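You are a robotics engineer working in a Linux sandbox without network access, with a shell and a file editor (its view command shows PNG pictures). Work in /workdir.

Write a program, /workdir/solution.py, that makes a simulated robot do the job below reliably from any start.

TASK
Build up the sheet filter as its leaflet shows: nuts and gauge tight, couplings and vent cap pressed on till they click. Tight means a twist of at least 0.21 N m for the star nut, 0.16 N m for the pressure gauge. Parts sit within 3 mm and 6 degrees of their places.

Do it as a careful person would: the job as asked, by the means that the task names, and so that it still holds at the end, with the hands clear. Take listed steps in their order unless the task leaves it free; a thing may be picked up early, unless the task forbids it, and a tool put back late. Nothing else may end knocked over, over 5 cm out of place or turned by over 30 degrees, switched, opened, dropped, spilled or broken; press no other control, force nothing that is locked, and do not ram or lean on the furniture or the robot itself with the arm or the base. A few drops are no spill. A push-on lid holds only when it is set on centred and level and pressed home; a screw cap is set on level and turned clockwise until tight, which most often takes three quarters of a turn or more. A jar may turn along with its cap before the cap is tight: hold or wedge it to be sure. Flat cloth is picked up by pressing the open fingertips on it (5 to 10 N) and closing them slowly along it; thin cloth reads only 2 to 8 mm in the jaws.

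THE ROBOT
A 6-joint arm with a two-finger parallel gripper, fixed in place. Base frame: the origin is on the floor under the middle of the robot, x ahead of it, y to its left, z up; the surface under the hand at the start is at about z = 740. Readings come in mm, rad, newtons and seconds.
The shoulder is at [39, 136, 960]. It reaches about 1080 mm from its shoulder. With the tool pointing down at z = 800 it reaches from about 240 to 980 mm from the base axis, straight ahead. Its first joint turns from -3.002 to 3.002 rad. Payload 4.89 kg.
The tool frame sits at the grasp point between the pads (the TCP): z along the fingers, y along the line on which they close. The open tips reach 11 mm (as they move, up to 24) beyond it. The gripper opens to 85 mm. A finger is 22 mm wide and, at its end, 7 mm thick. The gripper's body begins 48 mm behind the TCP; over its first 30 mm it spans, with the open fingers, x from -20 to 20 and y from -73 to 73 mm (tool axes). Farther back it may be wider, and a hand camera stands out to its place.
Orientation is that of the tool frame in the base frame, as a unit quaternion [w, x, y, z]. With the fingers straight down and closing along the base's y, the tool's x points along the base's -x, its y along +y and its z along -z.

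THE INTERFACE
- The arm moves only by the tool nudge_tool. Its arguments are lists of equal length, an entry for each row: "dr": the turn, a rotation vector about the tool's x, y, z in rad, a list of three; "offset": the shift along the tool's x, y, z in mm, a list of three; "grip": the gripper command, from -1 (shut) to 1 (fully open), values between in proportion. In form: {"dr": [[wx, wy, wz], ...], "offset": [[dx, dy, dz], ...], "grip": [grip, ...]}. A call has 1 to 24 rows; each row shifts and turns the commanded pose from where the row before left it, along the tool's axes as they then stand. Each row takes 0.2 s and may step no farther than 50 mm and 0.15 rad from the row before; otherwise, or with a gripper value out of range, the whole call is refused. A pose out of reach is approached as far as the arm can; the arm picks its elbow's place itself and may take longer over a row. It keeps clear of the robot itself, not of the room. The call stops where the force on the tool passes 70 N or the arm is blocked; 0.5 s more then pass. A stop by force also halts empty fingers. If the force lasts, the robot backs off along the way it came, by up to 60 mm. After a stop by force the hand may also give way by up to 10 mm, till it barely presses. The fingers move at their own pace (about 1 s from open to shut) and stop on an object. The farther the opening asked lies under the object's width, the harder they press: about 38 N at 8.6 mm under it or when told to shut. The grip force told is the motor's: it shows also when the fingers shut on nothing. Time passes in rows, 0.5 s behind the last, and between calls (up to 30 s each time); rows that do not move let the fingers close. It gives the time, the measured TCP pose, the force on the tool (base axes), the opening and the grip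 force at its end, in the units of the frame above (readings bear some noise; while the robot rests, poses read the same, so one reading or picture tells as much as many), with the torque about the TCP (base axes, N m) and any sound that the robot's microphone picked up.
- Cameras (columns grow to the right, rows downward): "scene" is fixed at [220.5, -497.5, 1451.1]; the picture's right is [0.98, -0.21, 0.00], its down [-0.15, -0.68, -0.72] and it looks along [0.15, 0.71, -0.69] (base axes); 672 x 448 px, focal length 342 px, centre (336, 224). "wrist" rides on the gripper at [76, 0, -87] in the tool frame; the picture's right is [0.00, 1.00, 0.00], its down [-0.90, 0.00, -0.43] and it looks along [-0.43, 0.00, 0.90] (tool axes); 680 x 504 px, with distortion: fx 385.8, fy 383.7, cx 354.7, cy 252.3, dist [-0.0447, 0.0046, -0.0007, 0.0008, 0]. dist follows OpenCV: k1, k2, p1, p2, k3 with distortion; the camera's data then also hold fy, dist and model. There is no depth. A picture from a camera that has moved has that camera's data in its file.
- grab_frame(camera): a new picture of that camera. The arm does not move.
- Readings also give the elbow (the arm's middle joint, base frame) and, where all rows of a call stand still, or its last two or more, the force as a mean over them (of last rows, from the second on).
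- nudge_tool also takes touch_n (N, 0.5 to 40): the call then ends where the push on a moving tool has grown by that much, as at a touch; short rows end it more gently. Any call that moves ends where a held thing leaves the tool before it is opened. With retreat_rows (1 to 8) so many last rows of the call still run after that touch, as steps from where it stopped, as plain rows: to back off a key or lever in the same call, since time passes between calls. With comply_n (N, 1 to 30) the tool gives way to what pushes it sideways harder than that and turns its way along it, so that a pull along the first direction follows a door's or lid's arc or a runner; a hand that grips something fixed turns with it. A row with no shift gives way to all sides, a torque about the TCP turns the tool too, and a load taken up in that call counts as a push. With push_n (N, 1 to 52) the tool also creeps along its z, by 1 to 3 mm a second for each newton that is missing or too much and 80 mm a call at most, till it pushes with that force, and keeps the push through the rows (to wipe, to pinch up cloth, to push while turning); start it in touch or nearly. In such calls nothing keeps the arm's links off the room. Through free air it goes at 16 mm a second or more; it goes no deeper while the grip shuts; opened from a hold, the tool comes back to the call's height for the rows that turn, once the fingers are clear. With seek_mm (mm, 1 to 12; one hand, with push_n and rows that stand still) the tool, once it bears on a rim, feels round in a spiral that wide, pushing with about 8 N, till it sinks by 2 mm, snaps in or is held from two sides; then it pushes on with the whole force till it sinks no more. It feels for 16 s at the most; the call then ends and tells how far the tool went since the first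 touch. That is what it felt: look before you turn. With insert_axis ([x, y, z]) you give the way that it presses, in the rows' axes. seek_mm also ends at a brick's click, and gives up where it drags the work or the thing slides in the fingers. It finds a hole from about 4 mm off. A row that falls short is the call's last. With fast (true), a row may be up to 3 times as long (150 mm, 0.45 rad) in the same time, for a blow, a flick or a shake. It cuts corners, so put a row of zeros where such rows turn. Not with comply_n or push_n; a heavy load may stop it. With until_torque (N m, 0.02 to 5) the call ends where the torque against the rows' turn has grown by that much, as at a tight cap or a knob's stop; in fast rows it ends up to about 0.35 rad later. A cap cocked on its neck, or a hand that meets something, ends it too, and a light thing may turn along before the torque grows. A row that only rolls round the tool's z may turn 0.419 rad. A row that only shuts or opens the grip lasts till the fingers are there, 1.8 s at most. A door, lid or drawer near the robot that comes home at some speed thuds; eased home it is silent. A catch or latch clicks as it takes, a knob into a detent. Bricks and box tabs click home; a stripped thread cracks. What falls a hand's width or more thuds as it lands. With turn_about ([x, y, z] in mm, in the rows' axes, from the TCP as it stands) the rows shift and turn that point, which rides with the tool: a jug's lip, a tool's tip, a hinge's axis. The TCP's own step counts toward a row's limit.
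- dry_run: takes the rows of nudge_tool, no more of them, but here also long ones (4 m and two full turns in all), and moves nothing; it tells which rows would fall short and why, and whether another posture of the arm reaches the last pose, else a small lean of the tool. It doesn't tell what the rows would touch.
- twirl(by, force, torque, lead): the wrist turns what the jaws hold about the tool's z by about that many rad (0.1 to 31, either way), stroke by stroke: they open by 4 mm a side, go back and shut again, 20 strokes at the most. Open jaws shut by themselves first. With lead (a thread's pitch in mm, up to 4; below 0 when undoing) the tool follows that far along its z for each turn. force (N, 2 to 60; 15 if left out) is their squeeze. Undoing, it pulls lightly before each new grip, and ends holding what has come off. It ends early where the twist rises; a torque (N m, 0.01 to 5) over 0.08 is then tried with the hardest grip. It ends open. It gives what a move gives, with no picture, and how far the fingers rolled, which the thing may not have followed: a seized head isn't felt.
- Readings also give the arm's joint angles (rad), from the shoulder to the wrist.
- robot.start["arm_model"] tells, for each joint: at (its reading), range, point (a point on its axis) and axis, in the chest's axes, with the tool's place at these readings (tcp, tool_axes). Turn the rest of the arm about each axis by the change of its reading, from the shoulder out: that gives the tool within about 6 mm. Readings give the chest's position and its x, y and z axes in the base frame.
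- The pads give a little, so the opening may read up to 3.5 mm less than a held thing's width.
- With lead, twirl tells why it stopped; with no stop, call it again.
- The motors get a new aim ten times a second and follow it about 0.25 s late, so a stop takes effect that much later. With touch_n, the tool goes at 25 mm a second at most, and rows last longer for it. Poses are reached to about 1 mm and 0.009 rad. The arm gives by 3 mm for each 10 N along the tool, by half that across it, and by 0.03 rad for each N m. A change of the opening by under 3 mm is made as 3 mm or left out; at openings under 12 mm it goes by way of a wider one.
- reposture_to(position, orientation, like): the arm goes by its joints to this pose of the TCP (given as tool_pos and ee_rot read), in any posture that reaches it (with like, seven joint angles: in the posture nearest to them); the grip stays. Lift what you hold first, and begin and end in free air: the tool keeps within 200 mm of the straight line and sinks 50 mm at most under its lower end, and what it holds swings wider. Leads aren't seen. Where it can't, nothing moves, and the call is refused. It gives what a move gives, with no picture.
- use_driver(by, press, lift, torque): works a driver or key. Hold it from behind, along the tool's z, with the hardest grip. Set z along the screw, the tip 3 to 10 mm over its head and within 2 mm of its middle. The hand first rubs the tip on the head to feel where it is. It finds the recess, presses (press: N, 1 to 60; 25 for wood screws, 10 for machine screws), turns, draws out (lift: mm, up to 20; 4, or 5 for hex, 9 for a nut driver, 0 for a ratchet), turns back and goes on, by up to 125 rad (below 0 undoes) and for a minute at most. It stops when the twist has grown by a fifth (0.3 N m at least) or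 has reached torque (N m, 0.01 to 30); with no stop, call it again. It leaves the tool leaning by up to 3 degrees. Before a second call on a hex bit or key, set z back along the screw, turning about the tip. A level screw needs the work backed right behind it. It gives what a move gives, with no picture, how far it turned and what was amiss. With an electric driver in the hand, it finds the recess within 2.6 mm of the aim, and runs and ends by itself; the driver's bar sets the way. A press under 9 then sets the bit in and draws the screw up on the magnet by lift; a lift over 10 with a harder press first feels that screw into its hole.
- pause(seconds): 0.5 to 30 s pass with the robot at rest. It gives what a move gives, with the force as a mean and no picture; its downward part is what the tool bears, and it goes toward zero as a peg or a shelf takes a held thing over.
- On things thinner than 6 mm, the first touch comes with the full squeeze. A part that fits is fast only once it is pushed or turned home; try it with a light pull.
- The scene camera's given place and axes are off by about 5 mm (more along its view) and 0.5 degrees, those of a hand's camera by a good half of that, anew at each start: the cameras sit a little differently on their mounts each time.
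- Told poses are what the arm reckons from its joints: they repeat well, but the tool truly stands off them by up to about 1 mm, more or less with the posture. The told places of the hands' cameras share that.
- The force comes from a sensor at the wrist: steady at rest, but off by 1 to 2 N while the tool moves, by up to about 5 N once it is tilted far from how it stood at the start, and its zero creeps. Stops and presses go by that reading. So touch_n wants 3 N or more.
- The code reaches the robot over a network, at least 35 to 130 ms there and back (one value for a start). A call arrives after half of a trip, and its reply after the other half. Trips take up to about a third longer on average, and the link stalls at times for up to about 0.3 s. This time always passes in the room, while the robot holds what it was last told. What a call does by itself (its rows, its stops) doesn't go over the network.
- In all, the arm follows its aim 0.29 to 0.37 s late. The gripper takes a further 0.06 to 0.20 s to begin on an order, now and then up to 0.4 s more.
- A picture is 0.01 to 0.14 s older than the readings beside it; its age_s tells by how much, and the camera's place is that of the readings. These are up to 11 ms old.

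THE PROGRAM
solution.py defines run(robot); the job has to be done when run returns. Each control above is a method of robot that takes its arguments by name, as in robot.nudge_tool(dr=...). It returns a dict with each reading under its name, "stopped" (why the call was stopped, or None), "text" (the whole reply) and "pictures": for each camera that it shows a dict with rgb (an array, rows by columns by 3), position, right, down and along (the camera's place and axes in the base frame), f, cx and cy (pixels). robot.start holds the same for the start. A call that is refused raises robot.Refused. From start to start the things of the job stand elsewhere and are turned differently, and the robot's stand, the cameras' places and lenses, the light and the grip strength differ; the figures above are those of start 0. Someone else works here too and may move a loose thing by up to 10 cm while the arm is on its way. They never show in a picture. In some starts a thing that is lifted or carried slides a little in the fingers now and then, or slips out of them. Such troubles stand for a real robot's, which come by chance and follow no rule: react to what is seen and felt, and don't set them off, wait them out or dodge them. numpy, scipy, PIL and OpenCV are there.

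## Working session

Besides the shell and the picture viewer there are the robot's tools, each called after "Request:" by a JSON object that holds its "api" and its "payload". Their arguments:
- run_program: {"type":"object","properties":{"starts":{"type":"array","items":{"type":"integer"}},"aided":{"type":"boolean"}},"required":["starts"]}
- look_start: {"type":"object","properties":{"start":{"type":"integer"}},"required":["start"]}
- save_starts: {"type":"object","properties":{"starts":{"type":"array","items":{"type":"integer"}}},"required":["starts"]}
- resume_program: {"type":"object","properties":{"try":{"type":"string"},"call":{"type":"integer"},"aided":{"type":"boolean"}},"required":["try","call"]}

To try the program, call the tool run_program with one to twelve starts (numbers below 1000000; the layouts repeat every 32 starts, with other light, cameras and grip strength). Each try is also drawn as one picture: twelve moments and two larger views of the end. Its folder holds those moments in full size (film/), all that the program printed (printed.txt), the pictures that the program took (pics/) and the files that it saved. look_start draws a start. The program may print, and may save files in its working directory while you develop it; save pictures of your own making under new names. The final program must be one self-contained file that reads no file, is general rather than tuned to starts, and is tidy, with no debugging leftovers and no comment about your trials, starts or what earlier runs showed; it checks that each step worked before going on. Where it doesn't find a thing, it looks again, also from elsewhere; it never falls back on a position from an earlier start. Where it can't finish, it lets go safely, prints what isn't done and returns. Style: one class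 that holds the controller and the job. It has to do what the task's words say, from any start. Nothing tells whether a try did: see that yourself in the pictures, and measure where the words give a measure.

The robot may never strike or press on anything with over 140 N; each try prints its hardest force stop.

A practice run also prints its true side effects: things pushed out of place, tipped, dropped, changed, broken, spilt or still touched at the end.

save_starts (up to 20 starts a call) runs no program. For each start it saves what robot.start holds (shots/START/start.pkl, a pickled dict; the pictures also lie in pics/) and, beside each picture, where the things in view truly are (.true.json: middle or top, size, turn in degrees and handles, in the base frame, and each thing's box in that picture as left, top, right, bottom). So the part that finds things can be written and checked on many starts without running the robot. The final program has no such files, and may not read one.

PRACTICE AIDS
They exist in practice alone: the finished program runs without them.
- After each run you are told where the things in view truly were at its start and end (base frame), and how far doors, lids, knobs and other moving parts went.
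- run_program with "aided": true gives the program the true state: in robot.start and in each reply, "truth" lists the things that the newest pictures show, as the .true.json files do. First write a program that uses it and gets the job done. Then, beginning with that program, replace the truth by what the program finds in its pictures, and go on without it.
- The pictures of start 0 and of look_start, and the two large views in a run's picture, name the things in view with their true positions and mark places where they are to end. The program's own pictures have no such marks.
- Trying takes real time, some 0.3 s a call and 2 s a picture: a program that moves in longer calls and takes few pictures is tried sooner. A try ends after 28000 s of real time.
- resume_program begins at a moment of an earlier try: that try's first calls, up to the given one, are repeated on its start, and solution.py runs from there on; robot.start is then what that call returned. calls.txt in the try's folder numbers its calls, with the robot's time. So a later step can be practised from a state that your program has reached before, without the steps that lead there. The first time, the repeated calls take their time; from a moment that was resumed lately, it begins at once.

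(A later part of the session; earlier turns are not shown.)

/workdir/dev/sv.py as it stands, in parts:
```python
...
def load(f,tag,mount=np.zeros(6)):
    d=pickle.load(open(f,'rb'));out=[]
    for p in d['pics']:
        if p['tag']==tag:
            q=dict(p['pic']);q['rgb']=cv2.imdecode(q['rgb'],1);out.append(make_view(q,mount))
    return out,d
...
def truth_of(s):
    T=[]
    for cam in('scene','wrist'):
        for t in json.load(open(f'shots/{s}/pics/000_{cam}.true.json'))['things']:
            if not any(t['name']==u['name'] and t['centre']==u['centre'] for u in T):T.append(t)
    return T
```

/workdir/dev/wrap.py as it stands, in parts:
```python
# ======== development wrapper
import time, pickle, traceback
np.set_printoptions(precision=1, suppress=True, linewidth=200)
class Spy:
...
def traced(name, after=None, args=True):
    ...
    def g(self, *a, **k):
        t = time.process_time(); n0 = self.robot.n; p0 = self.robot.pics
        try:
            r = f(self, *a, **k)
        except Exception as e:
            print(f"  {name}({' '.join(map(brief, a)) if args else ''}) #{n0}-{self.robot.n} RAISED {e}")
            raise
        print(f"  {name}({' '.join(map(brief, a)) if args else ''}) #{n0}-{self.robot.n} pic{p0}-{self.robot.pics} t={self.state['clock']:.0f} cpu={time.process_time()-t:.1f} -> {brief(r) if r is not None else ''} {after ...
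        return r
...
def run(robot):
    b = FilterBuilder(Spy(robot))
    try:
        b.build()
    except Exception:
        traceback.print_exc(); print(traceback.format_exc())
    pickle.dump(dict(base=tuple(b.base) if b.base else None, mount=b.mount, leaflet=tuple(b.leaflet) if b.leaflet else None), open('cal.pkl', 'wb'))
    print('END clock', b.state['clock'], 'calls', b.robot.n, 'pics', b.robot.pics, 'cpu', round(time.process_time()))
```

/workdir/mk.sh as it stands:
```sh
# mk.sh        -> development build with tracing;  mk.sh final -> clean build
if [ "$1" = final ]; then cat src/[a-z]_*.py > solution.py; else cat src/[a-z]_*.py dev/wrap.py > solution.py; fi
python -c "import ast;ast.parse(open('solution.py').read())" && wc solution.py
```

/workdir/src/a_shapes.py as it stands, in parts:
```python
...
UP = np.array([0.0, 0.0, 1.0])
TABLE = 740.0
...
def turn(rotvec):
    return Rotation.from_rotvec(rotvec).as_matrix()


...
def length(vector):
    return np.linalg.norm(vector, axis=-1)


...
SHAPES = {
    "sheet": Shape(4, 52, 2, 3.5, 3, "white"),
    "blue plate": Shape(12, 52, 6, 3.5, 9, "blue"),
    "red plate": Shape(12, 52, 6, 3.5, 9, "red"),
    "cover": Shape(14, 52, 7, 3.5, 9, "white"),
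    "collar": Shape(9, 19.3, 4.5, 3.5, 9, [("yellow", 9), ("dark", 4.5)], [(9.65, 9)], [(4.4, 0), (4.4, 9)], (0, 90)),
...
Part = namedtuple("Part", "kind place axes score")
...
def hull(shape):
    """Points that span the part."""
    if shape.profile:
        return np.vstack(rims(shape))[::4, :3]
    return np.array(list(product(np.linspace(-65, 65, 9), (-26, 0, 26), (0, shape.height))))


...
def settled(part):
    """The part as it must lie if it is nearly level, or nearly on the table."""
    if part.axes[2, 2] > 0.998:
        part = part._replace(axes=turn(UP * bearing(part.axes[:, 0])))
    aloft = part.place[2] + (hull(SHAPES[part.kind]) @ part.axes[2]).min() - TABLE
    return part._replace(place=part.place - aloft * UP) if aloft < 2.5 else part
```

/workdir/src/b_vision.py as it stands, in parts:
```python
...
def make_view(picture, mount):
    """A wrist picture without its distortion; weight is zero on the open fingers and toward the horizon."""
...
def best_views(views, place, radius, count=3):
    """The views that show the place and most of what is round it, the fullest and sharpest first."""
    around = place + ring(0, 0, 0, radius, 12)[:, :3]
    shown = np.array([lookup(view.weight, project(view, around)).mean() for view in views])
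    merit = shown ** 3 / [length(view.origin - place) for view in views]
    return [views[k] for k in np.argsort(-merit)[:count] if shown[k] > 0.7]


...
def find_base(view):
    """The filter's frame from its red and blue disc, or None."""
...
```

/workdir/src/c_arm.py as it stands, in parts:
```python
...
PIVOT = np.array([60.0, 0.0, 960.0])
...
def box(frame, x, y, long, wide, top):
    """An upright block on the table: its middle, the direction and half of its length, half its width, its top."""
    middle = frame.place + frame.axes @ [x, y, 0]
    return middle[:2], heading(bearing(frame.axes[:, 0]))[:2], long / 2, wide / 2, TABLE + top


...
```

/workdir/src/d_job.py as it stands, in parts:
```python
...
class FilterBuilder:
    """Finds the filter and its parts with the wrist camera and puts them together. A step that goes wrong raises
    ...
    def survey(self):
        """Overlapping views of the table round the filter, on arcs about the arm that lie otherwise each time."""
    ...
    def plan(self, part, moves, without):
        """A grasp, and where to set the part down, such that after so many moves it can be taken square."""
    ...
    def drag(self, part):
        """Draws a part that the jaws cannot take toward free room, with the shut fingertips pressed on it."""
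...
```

```bash
cd /workdir && cat > dev/lay.py <<'EOF'
from dev.sv import *
KIND={v:k for k,v in NAME.items()}
class Fake:
    Refused=KeyError
    def __init__(s,start):s.start=start;s.p=np.array(start['tool_pos'],float);w,x,y,z=start['ee_rot'];s.R=Rotation.from_quat([x,y,z,w]).as_matrix();s.t=0;s.log=[]
    def nudge_tool(s,dr,offset,grip,**k):
        for r,o in zip(dr,offset):
            assert length(np.array(o))<=50 and length(np.array(r))<=.15,(o,r)
            s.p=s.p+s.R@o;s.R=s.R@turn(r);s.t+=.2;s.log.append((s.p,s.R))
        s.t+=.7;q=Rotation.from_matrix(s.R).as_quat()
        return dict(tool_pos=s.p,ee_rot=[q[3],*q[:3]],stopped=None,contact_force=np.zeros(3),gripper_force=30,gripper_width=0,text='',clock=s.t)
    def grab_frame(s,camera):
        q=dict(s.start['pictures']['wrist']);w,x,y,z=s.start['ee_rot'];R0=Rotation.from_quat([x,y,z,w]).as_matrix();D=s.R@R0.T
        q['position']=s.p+D@(np.array(q['position'])-s.start['tool_pos'])
        for k in('right','down','along'):q[k]=D@np.array(q[k])
        return dict(pictures=dict(wrist=q))
def layout(s):
    st=pickle.load(open(f'shots/{s}/start.pkl','rb'));f=find_base(make_view(st['pictures']['wrist'],np.zeros(6)))
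    if f is None:return None
    b=FilterBuilder(Fake(st));b.base=Part('base',np.array([*f.place[:2],TABLE]),f.axes,1)
    parts=[]
    for t in truth_of(s):
        if t['name'] in KIND:
            k=KIND[t['name']];A=turn(UP*np.radians(t['yaw']))@turn([0,np.radians(t['tilt']),0]);h=SHAPES[k].height+11*(k=='cover')
            parts.append(settled(Part(k,np.array(t['centre'])-A[:,2]*h/2,A,1)))
    return b,parts
def stock(b,parts):
    b.leaflet=Part('leaflet',b.base.place+b.base.axes@[0,185,0],b.base.axes,1)
    b.detect=lambda v,kind,bx,top:[p for p in parts if p.kind==kind]
    globals()['find_leaflet']=lambda *a:b.leaflet
    b.loose=list(parts);points=np.vstack([part.place+hull(SHAPES[part.kind])@part.axes.T for part in b.loose]+[b.base.place])
    local=(points-b.base.place)@b.base.axes;b.zone=np.array([local.min(0),local.max(0)])
    b.rails=[box(part,x,0,9,84,12) for part in b.loose for x in(-30,30) if part.kind=='sheet' and part.place[2]>TABLE+6]
EOF
cat > dev/t.py <<'EOF'
from dev.lay import *
for s in range(int(sys.argv[1]),32,2):
    L=layout(s)
    if L is None:print(s,'no base');continue
    b,parts=L;t=time.time();V=b.survey()
    cover=[len(best_views(V,p.place+10*UP,45 if not SHAPES[p.kind].profile else 18,9)) for p in parts]
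    rob=((PIVOT-b.base.place)@b.base.axes)[:2]
    out=f'{s} robot at {rob.round()} views {len(V)} t={b.robot.t:.0f} cover {min(cover)} n={len(parts)} |'
    stock(b,parts)
    for p in parts:
        t=time.time();plans=(b.plan(p,m,p) for m in range(3 if SHAPES[p.kind].profile else 2));g,r=next(filter(None,plans),(None,None))
        d=length((p.place-PIVOT)[:2])
        if g is None:
            try:b.drag(p);out+=f' DRAG {p.kind}@{d:.0f}';b.loose=list(parts)
            except RuntimeError as e:out+=f' FAIL {p.kind}@{d:.0f} {e}'
        elif r is not None:out+=f' {p.kind[:6] if "coup" not in p.kind else "c"}@{d:.0f}/p{np.degrees(g.pitch):.0f}'
        if time.time()-t>6:out+=f'({time.time()-t:.0f}s)'
    print(out,flush=True)
EOF
export OMP_NUM_THREADS=1 OPENBLAS_NUM_THREADS=1; (python -m dev.t 0 > /tmp/a0 2>&1 & python -m dev.t 1 > /tmp/a1 2>&1; wait); cat /tmp/a0 /tmp/a1 | sort -n
```

```text
0 robot at [-106. -650.] views 22 t=65 cover 3 n=15 | collar@931/p-10 nut@938/p-10 c@479/p55 c@468/p55
1 no base
2 no base
3 no base
4 no base
5 robot at [-112. -652.] views 22 t=67 cover 3 n=16 | c@811/p55 c@779/p55
6 robot at [-160. -601.] views 21 t=64 cover 4 n=16 | nut@921/p-10 c@768/p-80 c@342/p-50
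7 no base
8 robot at [-108. -700.] views 20 t=63 cover 2 n=15 | c@754/p-80 c@707/p55
9 robot at [-159. -607.] views 21 t=65 cover 4 n=16 | c@398/p55 c@860/p55
10 robot at [-105. -700.] views 20 t=63 cover 3 n=15 | c@633/p55 c@720/p55
11 robot at [-206. -701.] views 17 t=50 cover 3 n=15 | DRAG cover@1046 c@755/p-110 c@487/p-35 vent c@926/p-10
12 robot at [-113. -601.] views 20 t=64 cover 3 n=16 | collar@944/p-20 c@598/p-50 c@844/p-105
13 robot at [ -53. -647.] views 21 t=63 cover 3 n=12 | red pl@965/p-20 c@766/p-80
14 no base
15 robot at [-159. -601.] views 21 t=64 cover 3 n=16 | red pl@941/p-10 c@641/p55 c@751/p-50
16 no base
17 robot at [-104. -703.] views 19 t=60 cover 3 n=12 | c@531/p-50
18 no base
19 no base
20 robot at [  47. -634.] views 21 t=61 cover 4 n=16 | c@906/p55 c@991/p55
21 robot at [ -54. -751.] views 16 t=47 cover 2 n=14 | DRAG red plate@1020 cover@920/p-15 gauge@948/p-15 c@606/p55
22 no base
23 robot at [-159. -653.] views 21 t=65 cover 3 n=15 | red pl@1000/p-30 c@582/p55 c@791/p55
24 no base
25 no base
26 no base
27 robot at [-202. -655.] views 17 t=51 cover 3 n=13 | nut@938/p-10 c@761/p55 c@394/p-50
28 robot at [-208. -654.] views 17 t=51 cover 2 n=16 | DRAG cover@1004 c@765/p55 c@630/p55
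29 robot at [ 36. 713.] views 16 t=49 cover 3 n=15 | red pl@971/p-25 collar@518/p-20 c@667/p-50 c@1031/p50
30 robot at [-208. -600.] views 22 t=67 cover 3 n=16 | c@721/p55 c@408/p55
31 robot at [-159. -652.] views 21 t=64 cover 3 n=16 | nut@961/p-15 nut@964/p-20 c@562/p55 c@642/p55
```

```bash
cd /workdir && python - <<'EOF'
s=open('dev/wrap.py').read()
s=s.replace("import time, pickle, traceback\n","""import time, pickle, traceback, builtins
LOG = open('log.txt', 'w')
def print(*a): builtins.print(*a, file=LOG, flush=True)
class Abort(Exception): pass
CLOCK_LIMIT, SETBACK_LIMIT = 1500, 5
""")
s=s.replace("""        t = time.process_time(); n0""","""        if self.state['clock'] > CLOCK_LIMIT or self.setbacks > SETBACK_LIMIT: raise Abort(f'limit t={self.state["clock"]} fitted={len(self.fitted)}')
        t = time.process_time(); n0""")
s=s.replace("""    except Exception:
        traceback.print_exc(); print(traceback.format_exc())
""","""    except Exception as e:
        print(traceback.format_exc()); builtins.print('EXC', repr(e)[:100])
    builtins.print('fitted', len(b.fitted))
""")
open('dev/wrap.py','w').write(s)
EOF
sh mk.sh
```

```text
 1235  8493 67450 solution.py
```

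Request:
{"api": "run_program", "payload": {"starts": [0,1,2,3,5,6,7,8,11,12,21,29]}}

```text
start 0: the program ran to its end; ended at 8 s after 7 calls; force stops 0; side effects: none; picture: runs/025_start0/film.png
truly, at the start (base frame, mm): filter sheet middle [357.0, 477.0, 754.0], turned -56.0 degrees; filter plate middle [562.0, 96.0, 746.0], turned 84.0 degrees; filter sheet middle [425.0, 523.0, 754.0], turned -56.0 degrees; filter plate middle [472.0, 257.0, 746.0], turned -50.0 degrees; filter sheet middle [493.0, 570.0, 754.0], turned -56.0 degrees; filter plate middle [785.0, 223.0, 746.0], turned -13.0 degrees; filter sheet middle [560.0, 616.0, 754.0], turned -56.0 degrees; pressure cover middle [789.0, 383.0, 752.0], turned 136.0 degrees; thrust collar middle [934.0, 322.0, 744.0], turned -93.0 degrees; thrust collar middle [677.0, 37.0, 744.0], turned 88.0 degrees; star nut middle [752.0, 79.0, 750.0], turned 137.0 degrees; star nut middle [972.0, 220.0, 750.0], turned -116.0 degrees; pressure gauge middle [158.0, 402.0, 755.0], turned -73.0 degrees; hose coupling middle [371.0, 353.0, 750.0], turned -63.0 degrees; hose coupling middle [293.0, 389.0, 750.0], turned -71.0 degrees
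truly, at the end (base frame, mm): filter sheet middle [357.0, 477.0, 754.0], turned -56.0 degrees; filter plate middle [562.0, 96.0, 746.0], turned 84.0 degrees; filter sheet middle [425.0, 523.0, 754.0], turned -56.0 degrees; filter plate middle [472.0, 257.0, 746.0], turned -50.0 degrees; filter sheet middle [493.0, 570.0, 754.0], turned -56.0 degrees; filter plate middle [785.0, 223.0, 746.0], turned -13.0 degrees; filter sheet middle [560.0, 616.0, 754.0], turned -56.0 degrees; pressure cover middle [789.0, 383.0, 752.0], turned 136.0 degrees; thrust collar middle [677.0, 37.0, 744.0], turned 88.0 degrees; star nut middle [752.0, 79.0, 750.0], turned 137.0 degrees; star nut middle [972.0, 220.0, 750.0], turned -116.0 degrees; pressure gauge middle [158.0, 402.0, 755.0], turned -73.0 degrees; hose coupling middle [371.0, 353.0, 750.0], turned -63.0 degrees; hose coupling middle [293.0, 389.0, 750.0], turned -71.0 degrees
fitted 0

start 1: the program ran to its end; ended at 1361 s after 529 calls; force stops 0; side effects: none; picture: runs/025_start1/film.png
truly, at the start (base frame, mm): filter sheet middle [344.0, 542.0, 754.0], turned -48.0 degrees; filter plate middle [595.0, 215.0, 746.0], turned 176.0 degrees; filter sheet middle [405.0, 597.0, 754.0], turned -48.0 degrees; filter plate middle [694.0, 291.0, 746.0], turned -46.0 degrees; filter sheet middle [466.0, 652.0, 754.0], turned -48.0 degrees; filter plate middle [797.0, 351.0, 746.0], turned -40.0 degrees; filter sheet middle [527.0, 706.0, 754.0], turned -48.0 degrees; pressure cover middle [866.0, 421.0, 752.0], turned -43.0 degrees; thrust collar middle [860.0, 236.0, 744.0], turned -143.0 degrees; thrust collar middle [700.0, 559.0, 744.0], turned 56.0 degrees; star nut middle [819.0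, 160.0, 750.0], turned -71.0 degrees; star nut middle [939.0, 317.0, 750.0], turned -39.0 degrees; pressure gauge middle [345.0, 724.0, 755.0], turned 126.0 degrees; hose coupling middle [466.0, 435.0, 750.0], turned 2.0 degrees
truly, at the end (base frame, mm): filter sheet middle [633.0, 492.0, 828.0], turned 135.0 degrees; filter plate middle [633.0, 493.0, 820.0], turned 135.0 degrees; filter sheet middle [632.0, 492.0, 796.0], turned 135.0 degrees; filter plate middle [632.0, 493.0, 804.0], turned -45.0 degrees; filter sheet middle [632.0, 492.0, 780.0], turned 135.0 degrees; filter plate middle [632.0, 492.0, 788.0], turned -45.0 degrees; filter sheet middle [633.0, 493.0, 812.0], turned 135.0 degrees; pressure cover middle [633.0, 492.0, 842.0], turned -45.0 degrees; thrust collar middle [670.0, 455.0, 848.0], turned 157.0 degrees; star nut middle [669.0, 455.0, 863.0], turned -39.0 degrees; pressure gauge middle [580.0, 439.0, 785.0], turned 102.0 degrees; hose coupling middle [538.0, 482.0, 792.0], turned -167.0 degrees; hose coupling middle [623.0, 397.0, 792.0], turned -150.0 degrees; vent cap middle [633.0, 492.0, 853.0], turned 142.0 degrees; sheet rest middle [436.0, 624.0, 746.0], turned -48.0 degrees; filter leaflet middle [809.0, 701.0, 873.0], turned -46.0 degrees
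fitted 16

start 2: the program ran to its end; ended at 27 s after 14 calls; force stops 0; side effects: none; picture: runs/025_start2/film.png
truly, at the start (base frame, mm): filter sheet middle [373.0, 451.0, 754.0], turned -29.0 degrees; filter plate middle [686.0, 109.0, 746.0], turned 163.0 degrees; filter sheet middle [412.0, 523.0, 754.0], turned -29.0 degrees; filter plate middle [770.0, 213.0, 746.0], turned -53.0 degrees; filter sheet middle [451.0, 595.0, 754.0], turned -29.0 degrees; filter plate middle [803.0, 306.0, 746.0], turned -41.0 degrees; filter sheet middle [490.0, 667.0, 754.0], turned -29.0 degrees; pressure cover middle [784.0, 449.0, 752.0], turned -50.0 degrees; pressure gauge middle [350.0, 679.0, 755.0], turned 51.0 degrees; hose coupling middle [611.0, 563.0, 750.0], turned -79.0 degrees; hose coupling middle [198.0, 503.0, 750.0], turned -162.0 degrees; vent cap middle [690.0, 564.0, 749.0], turned -66.0 degrees
truly, at the end (base frame, mm): filter sheet middle [373.0, 451.0, 754.0], turned -29.0 degrees; filter plate middle [686.0, 109.0, 746.0], turned 163.0 degrees; filter sheet middle [412.0, 523.0, 754.0], turned -29.0 degrees; filter plate middle [770.0, 213.0, 746.0], turned -53.0 degrees; filter sheet middle [451.0, 595.0, 754.0], turned -29.0 degrees; filter plate middle [803.0, 306.0, 746.0], turned -41.0 degrees; filter sheet middle [490.0, 667.0, 754.0], turned -29.0 degrees; pressure cover middle [784.0, 449.0, 752.0], turned -50.0 degrees; pressure gauge middle [350.0, 679.0, 755.0], turned 51.0 degrees; hose coupling middle [611.0, 563.0, 750.0], turned -79.0 degrees; hose coupling middle [198.0, 503.0, 750.0], turned -162.0 degrees
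fitted 0

start 3: the program ran to its end; ended at 15 s after 9 calls; force stops 0; side effects: none; picture: runs/025_start3/film.png
truly, at the start (base frame, mm): filter sheet middle [527.0, 418.0, 754.0], turned -41.0 degrees; filter plate middle [959.0, 65.0, 746.0], turned -119.0 degrees; filter sheet middle [581.0, 479.0, 754.0], turned -41.0 degrees; filter plate middle [923.0, 212.0, 746.0], turned -171.0 degrees; filter sheet middle [635.0, 541.0, 754.0], turned -41.0 degrees; filter plate middle [739.0, 65.0, 746.0], turned -121.0 degrees; filter sheet middle [689.0, 603.0, 754.0], turned -41.0 degrees; pressure cover middle [993.0, 306.0, 752.0], turned -52.0 degrees; star nut middle [846.0, 414.0, 750.0], turned -87.0 degrees; star nut middle [1098.0, 219.0, 750.0], turned 166.0 degrees; pressure gauge middle [492.0, 262.0, 755.0], turned -93.0 degrees; hose coupling middle [654.0, 197.0, 750.0], turned 46.0 degrees; hose coupling middle [772.0, 536.0, 750.0], turned 82.0 degrees; vent cap middle [642.0, 404.0, 749.0], turned 119.0 degrees
truly, at the end (base frame, mm): filter sheet middle [527.0, 418.0, 754.0], turned -41.0 degrees; filter plate middle [959.0, 65.0, 746.0], turned -119.0 degrees; filter sheet middle [581.0, 479.0, 754.0], turned -41.0 degrees; filter plate middle [923.0, 212.0, 746.0], turned -171.0 degrees; filter sheet middle [635.0, 541.0, 754.0], turned -41.0 degrees; filter plate middle [739.0, 65.0, 746.0], turned -121.0 degrees; filter sheet middle [689.0, 603.0, 754.0], turned -41.0 degrees; pressure cover middle [993.0, 306.0, 752.0], turned -52.0 degrees; star nut middle [846.0, 414.0, 750.0], turned -87.0 degrees; star nut middle [1098.0, 219.0, 750.0], turned 166.0 degrees; pressure gauge middle [492.0, 262.0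, 755.0], turned -93.0 degrees; hose coupling middle [654.0, 197.0, 750.0], turned 46.0 degrees; hose coupling middle [772.0, 536.0, 750.0], turned 82.0 degrees; vent cap middle [642.0, 404.0, 749.0], turned 119.0 degrees
fitted 0

start 5: the program ran to its end; ended at 10 s after 7 calls; force stops 0; side effects: none; picture: runs/025_start5/film.png
truly, at the start (base frame, mm): filter sheet middle [372.0, 453.0, 754.0], turned -48.0 degrees; filter plate middle [467.0, 274.0, 746.0], turned -43.0 degrees; filter sheet middle [433.0, 508.0, 754.0], turned -48.0 degrees; filter plate middle [944.0, 215.0, 746.0], turned -124.0 degrees; filter sheet middle [493.0, 563.0, 754.0], turned -48.0 degrees; filter plate middle [680.0, 199.0, 746.0], turned -27.0 degrees; filter sheet middle [554.0, 618.0, 754.0], turned -48.0 degrees; pressure cover middle [816.0, 329.0, 752.0], turned -44.0 degrees; thrust collar middle [748.0, 101.0, 744.0], turned 146.0 degrees; thrust collar middle [474.0, 150.0, 744.0], turned -37.0 degrees; star nut middle [688.0, 472.0, 750.0], turned -129.0 degrees; star nut middle [693.0, -3.0, 750.0], turned 82.0 degrees; pressure gauge middle [349.0, 578.0, 755.0], turned -96.0 degrees; hose coupling middle [467.0, 718.0, 750.0], turned 109.0 degrees; hose coupling middle [325.0, 730.0, 750.0], turned 165.0 degrees; vent cap middle [614.0, 504.0, 749.0], turned -47.0 degrees
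truly, at the end (base frame, mm): filter sheet middle [372.0, 453.0, 754.0], turned -48.0 degrees; filter plate middle [467.0, 274.0, 746.0], turned -43.0 degrees; filter sheet middle [433.0, 508.0, 754.0], turned -48.0 degrees; filter plate middle [944.0, 215.0, 746.0], turned -124.0 degrees; filter sheet middle [493.0, 563.0, 754.0], turned -48.0 degrees; filter plate middle [680.0, 199.0, 746.0], turned -27.0 degrees; filter sheet middle [554.0, 618.0, 754.0], turned -48.0 degrees; pressure cover middle [816.0, 329.0, 752.0], turned -44.0 degrees; thrust collar middle [748.0, 101.0, 744.0], turned 146.0 degrees; thrust collar middle [474.0, 150.0, 744.0], turned -37.0 degrees; star nut middle [688.0, 472.0, 750.0], turned -129.0 degrees; star nut middle [693.0, -3.0, 750.0], turned 82.0 degrees; pressure gauge middle [349.0, 578.0, 755.0], turned -96.0 degrees; hose coupling middle [467.0, 718.0, 750.0], turned 109.0 degrees; hose coupling middle [325.0, 730.0, 750.0], turned 165.0 degrees; vent cap middle [614.0, 504.0, 749.0], turned -47.0 degrees
fitted 0

start 6: the program ran to its end; ended at 9 s after 7 calls; force stops 0; side effects: none; picture: runs/025_start6/film.png
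truly, at the start (base frame, mm): filter sheet middle [350.0, 380.0, 754.0], turned -48.0 degrees; filter plate middle [653.0, -75.0, 746.0], turned 11.0 degrees; filter sheet middle [411.0, 435.0, 754.0], turned -48.0 degrees; filter plate middle [431.0, 233.0, 746.0], turned -127.0 degrees; filter sheet middle [472.0, 490.0, 754.0], turned -48.0 degrees; filter plate middle [772.0, 280.0, 746.0], turned 95.0 degrees; filter sheet middle [533.0, 544.0, 754.0], turned -48.0 degrees; pressure cover middle [506.0, 110.0, 752.0], turned 61.0 degrees; thrust collar middle [736.0, 47.0, 744.0], turned -156.0 degrees; thrust collar middle [693.0, 25.0, 744.0], turned 12.0 degrees; star nut middle [959.0, 199.0, 750.0], turned -136.0 degrees; star nut middle [713.0, 173.0, 750.0], turned -4.0 degrees; pressure gauge middle [375.0, 630.0, 755.0], turned 108.0 degrees; hose coupling middle [485.0, 665.0, 750.0], turned 43.0 degrees; hose coupling middle [250.0, 301.0, 750.0], turned 7.0 degrees; vent cap middle [628.0, 446.0, 749.0], turned 17.0 degrees
truly, at the end (base frame, mm): filter sheet middle [350.0, 380.0, 754.0], turned -48.0 degrees; filter plate middle [653.0, -75.0, 746.0], turned 11.0 degrees; filter sheet middle [411.0, 435.0, 754.0], turned -48.0 degrees; filter plate middle [431.0, 233.0, 746.0], turned -127.0 degrees; filter sheet middle [472.0, 490.0, 754.0], turned -48.0 degrees; filter plate middle [772.0, 280.0, 746.0], turned 95.0 degrees; filter sheet middle [533.0, 544.0, 754.0], turned -48.0 degrees; pressure cover middle [506.0, 110.0, 752.0], turned 61.0 degrees; thrust collar middle [736.0, 47.0, 744.0], turned -156.0 degrees; thrust collar middle [693.0, 25.0, 744.0], turned 12.0 degrees; star nut middle [959.0, 199.0, 750.0], turned -136.0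 degrees; star nut middle [713.0, 173.0, 750.0], turned -4.0 degrees; pressure gauge middle [375.0, 630.0, 755.0], turned 108.0 degrees; hose coupling middle [485.0, 665.0, 750.0], turned 43.0 degrees; hose coupling middle [250.0, 301.0, 750.0], turned 7.0 degrees; sheet rest middle [441.0, 462.0, 746.0], turned -48.0 degrees
fitted 0

start 7: the program ran to its end; ended at 1491 s after 563 calls; force stops 0; side effects: none; picture: runs/025_start7/film.png
truly, at the start (base frame, mm): filter sheet middle [861.0, -308.0, 754.0], turned 73.0 degrees; filter plate middle [907.0, -72.0, 746.0], turned 175.0 degrees; filter sheet middle [783.0, -284.0, 754.0], turned 73.0 degrees; filter plate middle [824.0, 140.0, 746.0], turned -106.0 degrees; filter sheet middle [704.0, -260.0, 754.0], turned 73.0 degrees; filter plate middle [582.0, 154.0, 746.0], turned 85.0 degrees; filter sheet middle [626.0, -235.0, 754.0], turned 73.0 degrees; pressure cover middle [591.0, -74.0, 752.0], turned 78.0 degrees; thrust collar middle [570.0, 255.0, 744.0], turned -27.0 degrees; star nut middle [889.0, 253.0, 750.0], turned 167.0 degrees; star nut middle [426.0, 268.0, 750.0], turned -88.0 degrees; pressure gauge middle [512.0, -418.0, 755.0], turned -154.0 degrees; hose coupling middle [707.0, -416.0, 750.0], turned 155.0 degrees; hose coupling middle [545.0, -328.0, 750.0], turned 120.0 degrees; vent cap middle [628.0, -496.0, 749.0], turned 172.0 degrees
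truly, at the end (base frame, mm): filter sheet middle [706.0, -49.0, 812.0], turned 90.0 degrees; filter plate middle [706.0, -50.0, 788.0], turned 90.0 degrees; filter plate middle [706.0, -50.0, 804.0], turned 90.0 degrees; filter sheet middle [705.0, -50.0, 780.0], turned 90.0 degrees; filter plate middle [705.0, -49.0, 820.0], turned -90.0 degrees; filter sheet middle [705.0, -50.0, 796.0], turned 90.0 degrees; pressure cover middle [706.0, -49.0, 842.0], turned 90.0 degrees; star nut middle [705.0, 2.0, 863.0], turned 1.0 degrees; star nut middle [705.0, -102.0, 862.0], turned -134.0 degrees; pressure gauge middle [779.0, -50.0, 785.0], turned -87.0 degrees; hose coupling middle [707.0, -416.0, 750.0], turned 155.0 degrees; hose coupling middle [515.0, -363.0, 750.0], turned -121.0 degrees; filter leaflet middle [437.0, -96.0, 873.0], turned 66.0 degrees; sheet rest middle [743.0, -272.0, 746.0], turned 73.0 degrees
EXC Abort('limit t=1490.9 fitted=14')
fitted 14

start 8: the program ran to its end; ended at 7 s after 5 calls; force stops 0; side effects: none; picture: runs/025_start8/film.png
truly, at the start (base frame, mm): filter sheet middle [401.0, 490.0, 754.0], turned -52.0 degrees; filter plate middle [787.0, 96.0, 746.0], turned 134.0 degrees; filter sheet middle [465.0, 541.0, 754.0], turned -52.0 degrees; filter plate middle [766.0, 400.0, 746.0], turned 138.0 degrees; filter sheet middle [529.0, 592.0, 754.0], turned -52.0 degrees; filter plate middle [599.0, 160.0, 746.0], turned -131.0 degrees; filter sheet middle [593.0, 643.0, 754.0], turned -52.0 degrees; pressure cover middle [939.0, 241.0, 752.0], turned 54.0 degrees; thrust collar middle [713.0, 197.0, 744.0], turned -54.0 degrees; thrust collar middle [833.0, 423.0, 744.0], turned 25.0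 degrees; star nut middle [760.0, 294.0, 750.0], turned -118.0 degrees; star nut middle [787.0, 213.0, 750.0], turned 58.0 degrees; pressure gauge middle [345.0, 434.0, 755.0], turned 83.0 degrees; hose coupling middle [464.0, 661.0, 750.0], turned 39.0 degrees; hose coupling middle [230.0, 666.0, 750.0], turned -132.0 degrees
truly, at the end (base frame, mm): filter sheet middle [401.0, 490.0, 754.0], turned -52.0 degrees; filter plate middle [787.0, 96.0, 746.0], turned 134.0 degrees; filter sheet middle [465.0, 541.0, 754.0], turned -52.0 degrees; filter plate middle [766.0, 400.0, 746.0], turned 138.0 degrees; filter sheet middle [529.0, 592.0, 754.0], turned -52.0 degrees; filter plate middle [599.0, 160.0, 746.0], turned -131.0 degrees; filter sheet middle [593.0, 643.0, 754.0], turned -52.0 degrees; pressure cover middle [939.0, 241.0, 752.0], turned 54.0 degrees; star nut middle [760.0, 294.0, 750.0], turned -118.0 degrees; star nut middle [787.0, 213.0, 750.0], turned 58.0 degrees; pressure gauge middle [345.0, 434.0, 755.0], turned 83.0 degrees; hose coupling middle [464.0, 661.0, 750.0], turned 39.0 degrees; hose coupling middle [230.0, 666.0, 750.0], turned -132.0 degrees
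fitted 0

start 11: the program ran to its end; ended at 7 s after 5 calls; force stops 0; side effects: none; picture: runs/025_start11/film.png
truly, at the start (base frame, mm): filter sheet middle [429.0, 403.0, 754.0], turned -41.0 degrees; filter plate middle [486.0, 193.0, 746.0], turned -41.0 degrees; filter sheet middle [483.0, 465.0, 754.0], turned -41.0 degrees; filter plate middle [826.0, 130.0, 746.0], turned 33.0 degrees; filter sheet middle [536.0, 527.0, 754.0], turned -41.0 degrees; filter plate middle [891.0, 296.0, 746.0], turned -18.0 degrees; filter sheet middle [590.0, 589.0, 754.0], turned -41.0 degrees; pressure cover middle [1080.0, 234.0, 752.0], turned -33.0 degrees; thrust collar middle [833.0, 386.0, 744.0], turned -15.0 degrees; star nut middle [754.0, 194.0, 750.0], turned -123.0 degrees; star nut middle [738.0, -77.0, 750.0], turned 73.0 degrees; pressure gauge middle [532.0, 692.0, 755.0], turned 140.0 degrees; hose coupling middle [460.0, 666.0, 750.0], turned 52.0 degrees; hose coupling middle [360.0, 382.0, 750.0], turned -39.0 degrees; vent cap middle [590.0, 759.0, 749.0], turned 174.0 degrees; sheet rest middle [510.0, 496.0, 746.0], turned -41.0 degrees
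truly, at the end (base frame, mm): filter sheet middle [429.0, 403.0, 754.0], turned -41.0 degrees; filter plate middle [486.0, 193.0, 746.0], turned -41.0 degrees; filter sheet middle [483.0, 465.0, 754.0], turned -41.0 degrees; filter plate middle [826.0, 130.0, 746.0], turned 33.0 degrees; filter sheet middle [536.0, 527.0, 754.0], turned -41.0 degrees; filter plate middle [891.0, 296.0, 746.0], turned -18.0 degrees; filter sheet middle [590.0, 589.0, 754.0], turned -41.0 degrees; pressure cover middle [1080.0, 234.0, 752.0], turned -33.0 degrees; star nut middle [754.0, 194.0, 750.0], turned -123.0 degrees; star nut middle [738.0, -77.0, 750.0], turned 73.0 degrees; pressure gauge middle [532.0, 692.0, 755.0], turned 140.0 degrees; hose coupling middle [460.0, 666.0, 750.0], turned 52.0 degrees; hose coupling middle [360.0, 382.0, 750.0], turned -39.0 degrees
fitted 0

start 12: the program ran to its end; ended at 10 s after 7 calls; force stops 0; side effects: none; picture: runs/025_start12/film.png
truly, at the start (base frame, mm): filter sheet middle [269.0, 407.0, 754.0], turned -61.0 degrees; filter plate middle [677.0, 78.0, 746.0], turned 43.0 degrees; filter sheet middle [340.0, 447.0, 754.0], turned -61.0 degrees; filter plate middle [429.0, 220.0, 746.0], turned -42.0 degrees; filter sheet middle [411.0, 488.0, 754.0], turned -61.0 degrees; filter plate middle [905.0, 179.0, 746.0], turned -16.0 degrees; filter sheet middle [483.0, 528.0, 754.0], turned -61.0 degrees; pressure cover middle [747.0, 251.0, 752.0], turned -95.0 degrees; thrust collar middle [943.0, 334.0, 744.0], turned 21.0 degrees; thrust collar middle [388.0, 124.0, 744.0], turned -21.0 degrees; star nut middle [753.0, 35.0, 750.0], turned -128.0 degrees; star nut middle [723.0, 390.0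, 750.0], turned -119.0 degrees; pressure gauge middle [216.0, 552.0, 755.0], turned 20.0 degrees; hose coupling middle [285.0, 568.0, 750.0], turned 123.0 degrees; hose coupling middle [493.0, 750.0, 750.0], turned 55.0 degrees; vent cap middle [327.0, 691.0, 749.0], turned -47.0 degrees
truly, at the end (base frame, mm): filter sheet middle [269.0, 407.0, 754.0], turned -61.0 degrees; filter plate middle [677.0, 78.0, 746.0], turned 43.0 degrees; filter sheet middle [340.0, 447.0, 754.0], turned -61.0 degrees; filter plate middle [429.0, 220.0, 746.0], turned -42.0 degrees; filter sheet middle [411.0, 488.0, 754.0], turned -61.0 degrees; filter plate middle [905.0, 179.0, 746.0], turned -16.0 degrees; filter sheet middle [483.0, 528.0, 754.0], turned -61.0 degrees; pressure cover middle [747.0, 251.0, 752.0], turned -95.0 degrees; thrust collar middle [388.0, 124.0, 744.0], turned -21.0 degrees; star nut middle [723.0, 390.0, 750.0], turned -119.0 degrees; pressure gauge middle [216.0, 552.0, 755.0], turned 20.0 degrees; hose coupling middle [285.0, 568.0, 750.0], turned 123.0 degrees; vent cap middle [327.0, 691.0, 749.0], turned -47.0 degrees; sheet rest middle [376.0, 468.0, 746.0], turned -61.0 degrees
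fitted 0

start 21: the program ran to its end; ended at 1410 s after 535 calls; force stops 1, the hardest at 70 N; side effects: none; picture: runs/025_start21/film.png
truly, at the start (base frame, mm): filter sheet middle [404.0, 566.0, 754.0], turned -50.0 degrees; filter plate middle [605.0, 231.0, 746.0], turned -175.0 degrees; filter sheet middle [467.0, 618.0, 754.0], turned -50.0 degrees; filter plate middle [472.0, 374.0, 746.0], turned -79.0 degrees; filter sheet middle [529.0, 671.0, 754.0], turned -50.0 degrees; filter plate middle [998.0, 401.0, 746.0], turned -51.0 degrees; filter sheet middle [592.0, 724.0, 754.0], turned -50.0 degrees; pressure cover middle [847.0, 476.0, 752.0], turned -42.0 degrees; thrust collar middle [713.0, 283.0, 744.0], turned 39.0 degrees; star nut middle [777.0, 335.0, 750.0], turned -27.0 degrees; star nut middle [813.0, 283.0, 750.0], turned 75.0 degrees; pressure gauge middle [529.0, 824.0, 755.0], turned -126.0 degrees; hose coupling middle [327.0, 526.0, 750.0], turned -159.0 degrees; vent cap middle [741.0, 600.0, 749.0], turned 30.0 degrees; sheet rest middle [498.0, 645.0, 746.0], turned -50.0 degrees
truly, at the end (base frame, mm): filter sheet middle [633.0, 492.0, 812.0], turned 135.0 degrees; filter plate middle [633.0, 491.0, 820.0], turned 135.0 degrees; filter sheet middle [633.0, 492.0, 828.0], turned 135.0 degrees; filter plate middle [633.0, 492.0, 804.0], turned 135.0 degrees; filter sheet middle [633.0, 492.0, 796.0], turned 135.0 degrees; filter plate middle [632.0, 492.0, 788.0], turned -45.0 degrees; filter sheet middle [632.0, 491.0, 780.0], turned 135.0 degrees; pressure cover middle [632.0, 492.0, 842.0], turned -45.0 degrees; thrust collar middle [596.0, 528.0, 848.0], turned -24.0 degrees; thrust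 collar middle [670.0, 455.0, 848.0], turned -24.0 degrees; star nut middle [596.0, 528.0, 863.0], turned -27.0 degrees; star nut middle [670.0, 455.0, 863.0], turned 79.0 degrees; pressure gauge middle [581.0, 439.0, 785.0], turned -123.0 degrees; hose coupling middle [538.0, 482.0, 792.0], turned -173.0 degrees; hose coupling middle [623.0, 397.0, 792.0], turned -21.0 degrees; vent cap middle [632.0, 492.0, 853.0], turned -46.0 degrees
fitted 16

start 29: the program ran to its end; ended at 28 s after 17 calls; force stops 0; side effects: none; picture: runs/025_start29/film.png
truly, at the start (base frame, mm): filter sheet middle [477.0, -760.0, 754.0], turned 45.0 degrees; filter plate middle [768.0, -664.0, 746.0], turned 171.0 degrees; filter sheet middle [419.0, -702.0, 754.0], turned 45.0 degrees; filter plate middle [798.0, -480.0, 746.0], turned 55.0 degrees; filter sheet middle [361.0, -644.0, 754.0], turned 45.0 degrees; filter plate middle [684.0, -437.0, 746.0], turned 10.0 degrees; filter sheet middle [303.0, -586.0, 754.0], turned 45.0 degrees; pressure cover middle [590.0, -295.0, 752.0], turned 44.0 degrees; thrust collar middle [560.0, -136.0, 744.0], turned -124.0 degrees; star nut middle [475.0, -421.0, 750.0], turned -49.0 degrees; star nut middle [688.0, -297.0, 750.0], turned -121.0 degrees; pressure gauge middle [159.0, -718.0, 755.0], turned 92.0 degrees; hose coupling middle [218.0, -657.0, 750.0], turned -142.0 degrees; hose coupling middle [606.0, -850.0, 750.0], turned 145.0 degrees; vent cap middle [265.0, -785.0, 749.0], turned 171.0 degrees; filter leaflet middle [288.0, -383.0, 873.0], turned 45.0 degrees
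truly, at the end (base frame, mm): filter sheet middle [477.0, -760.0, 754.0], turned 45.0 degrees; filter plate middle [768.0, -664.0, 746.0], turned 171.0 degrees; filter sheet middle [419.0, -702.0, 754.0], turned 45.0 degrees; filter plate middle [798.0, -480.0, 746.0], turned 55.0 degrees; filter sheet middle [361.0, -644.0, 754.0], turned 45.0 degrees; filter plate middle [684.0, -437.0, 746.0], turned 10.0 degrees; filter sheet middle [303.0, -586.0, 754.0], turned 45.0 degrees; pressure cover middle [590.0, -295.0, 752.0], turned 44.0 degrees; star nut middle [475.0, -421.0, 750.0], turned -49.0 degrees; star nut middle [688.0, -297.0, 750.0], turned -121.0 degrees; pressure gauge middle [159.0, -718.0, 755.0], turned 92.0 degrees; hose coupling middle [218.0, -657.0, 750.0], turned -142.0 degrees; hose coupling middle [606.0, -850.0, 750.0], turned 145.0 degrees; vent cap middle [265.0, -785.0, 749.0], turned 171.0 degrees
fitted 0
```

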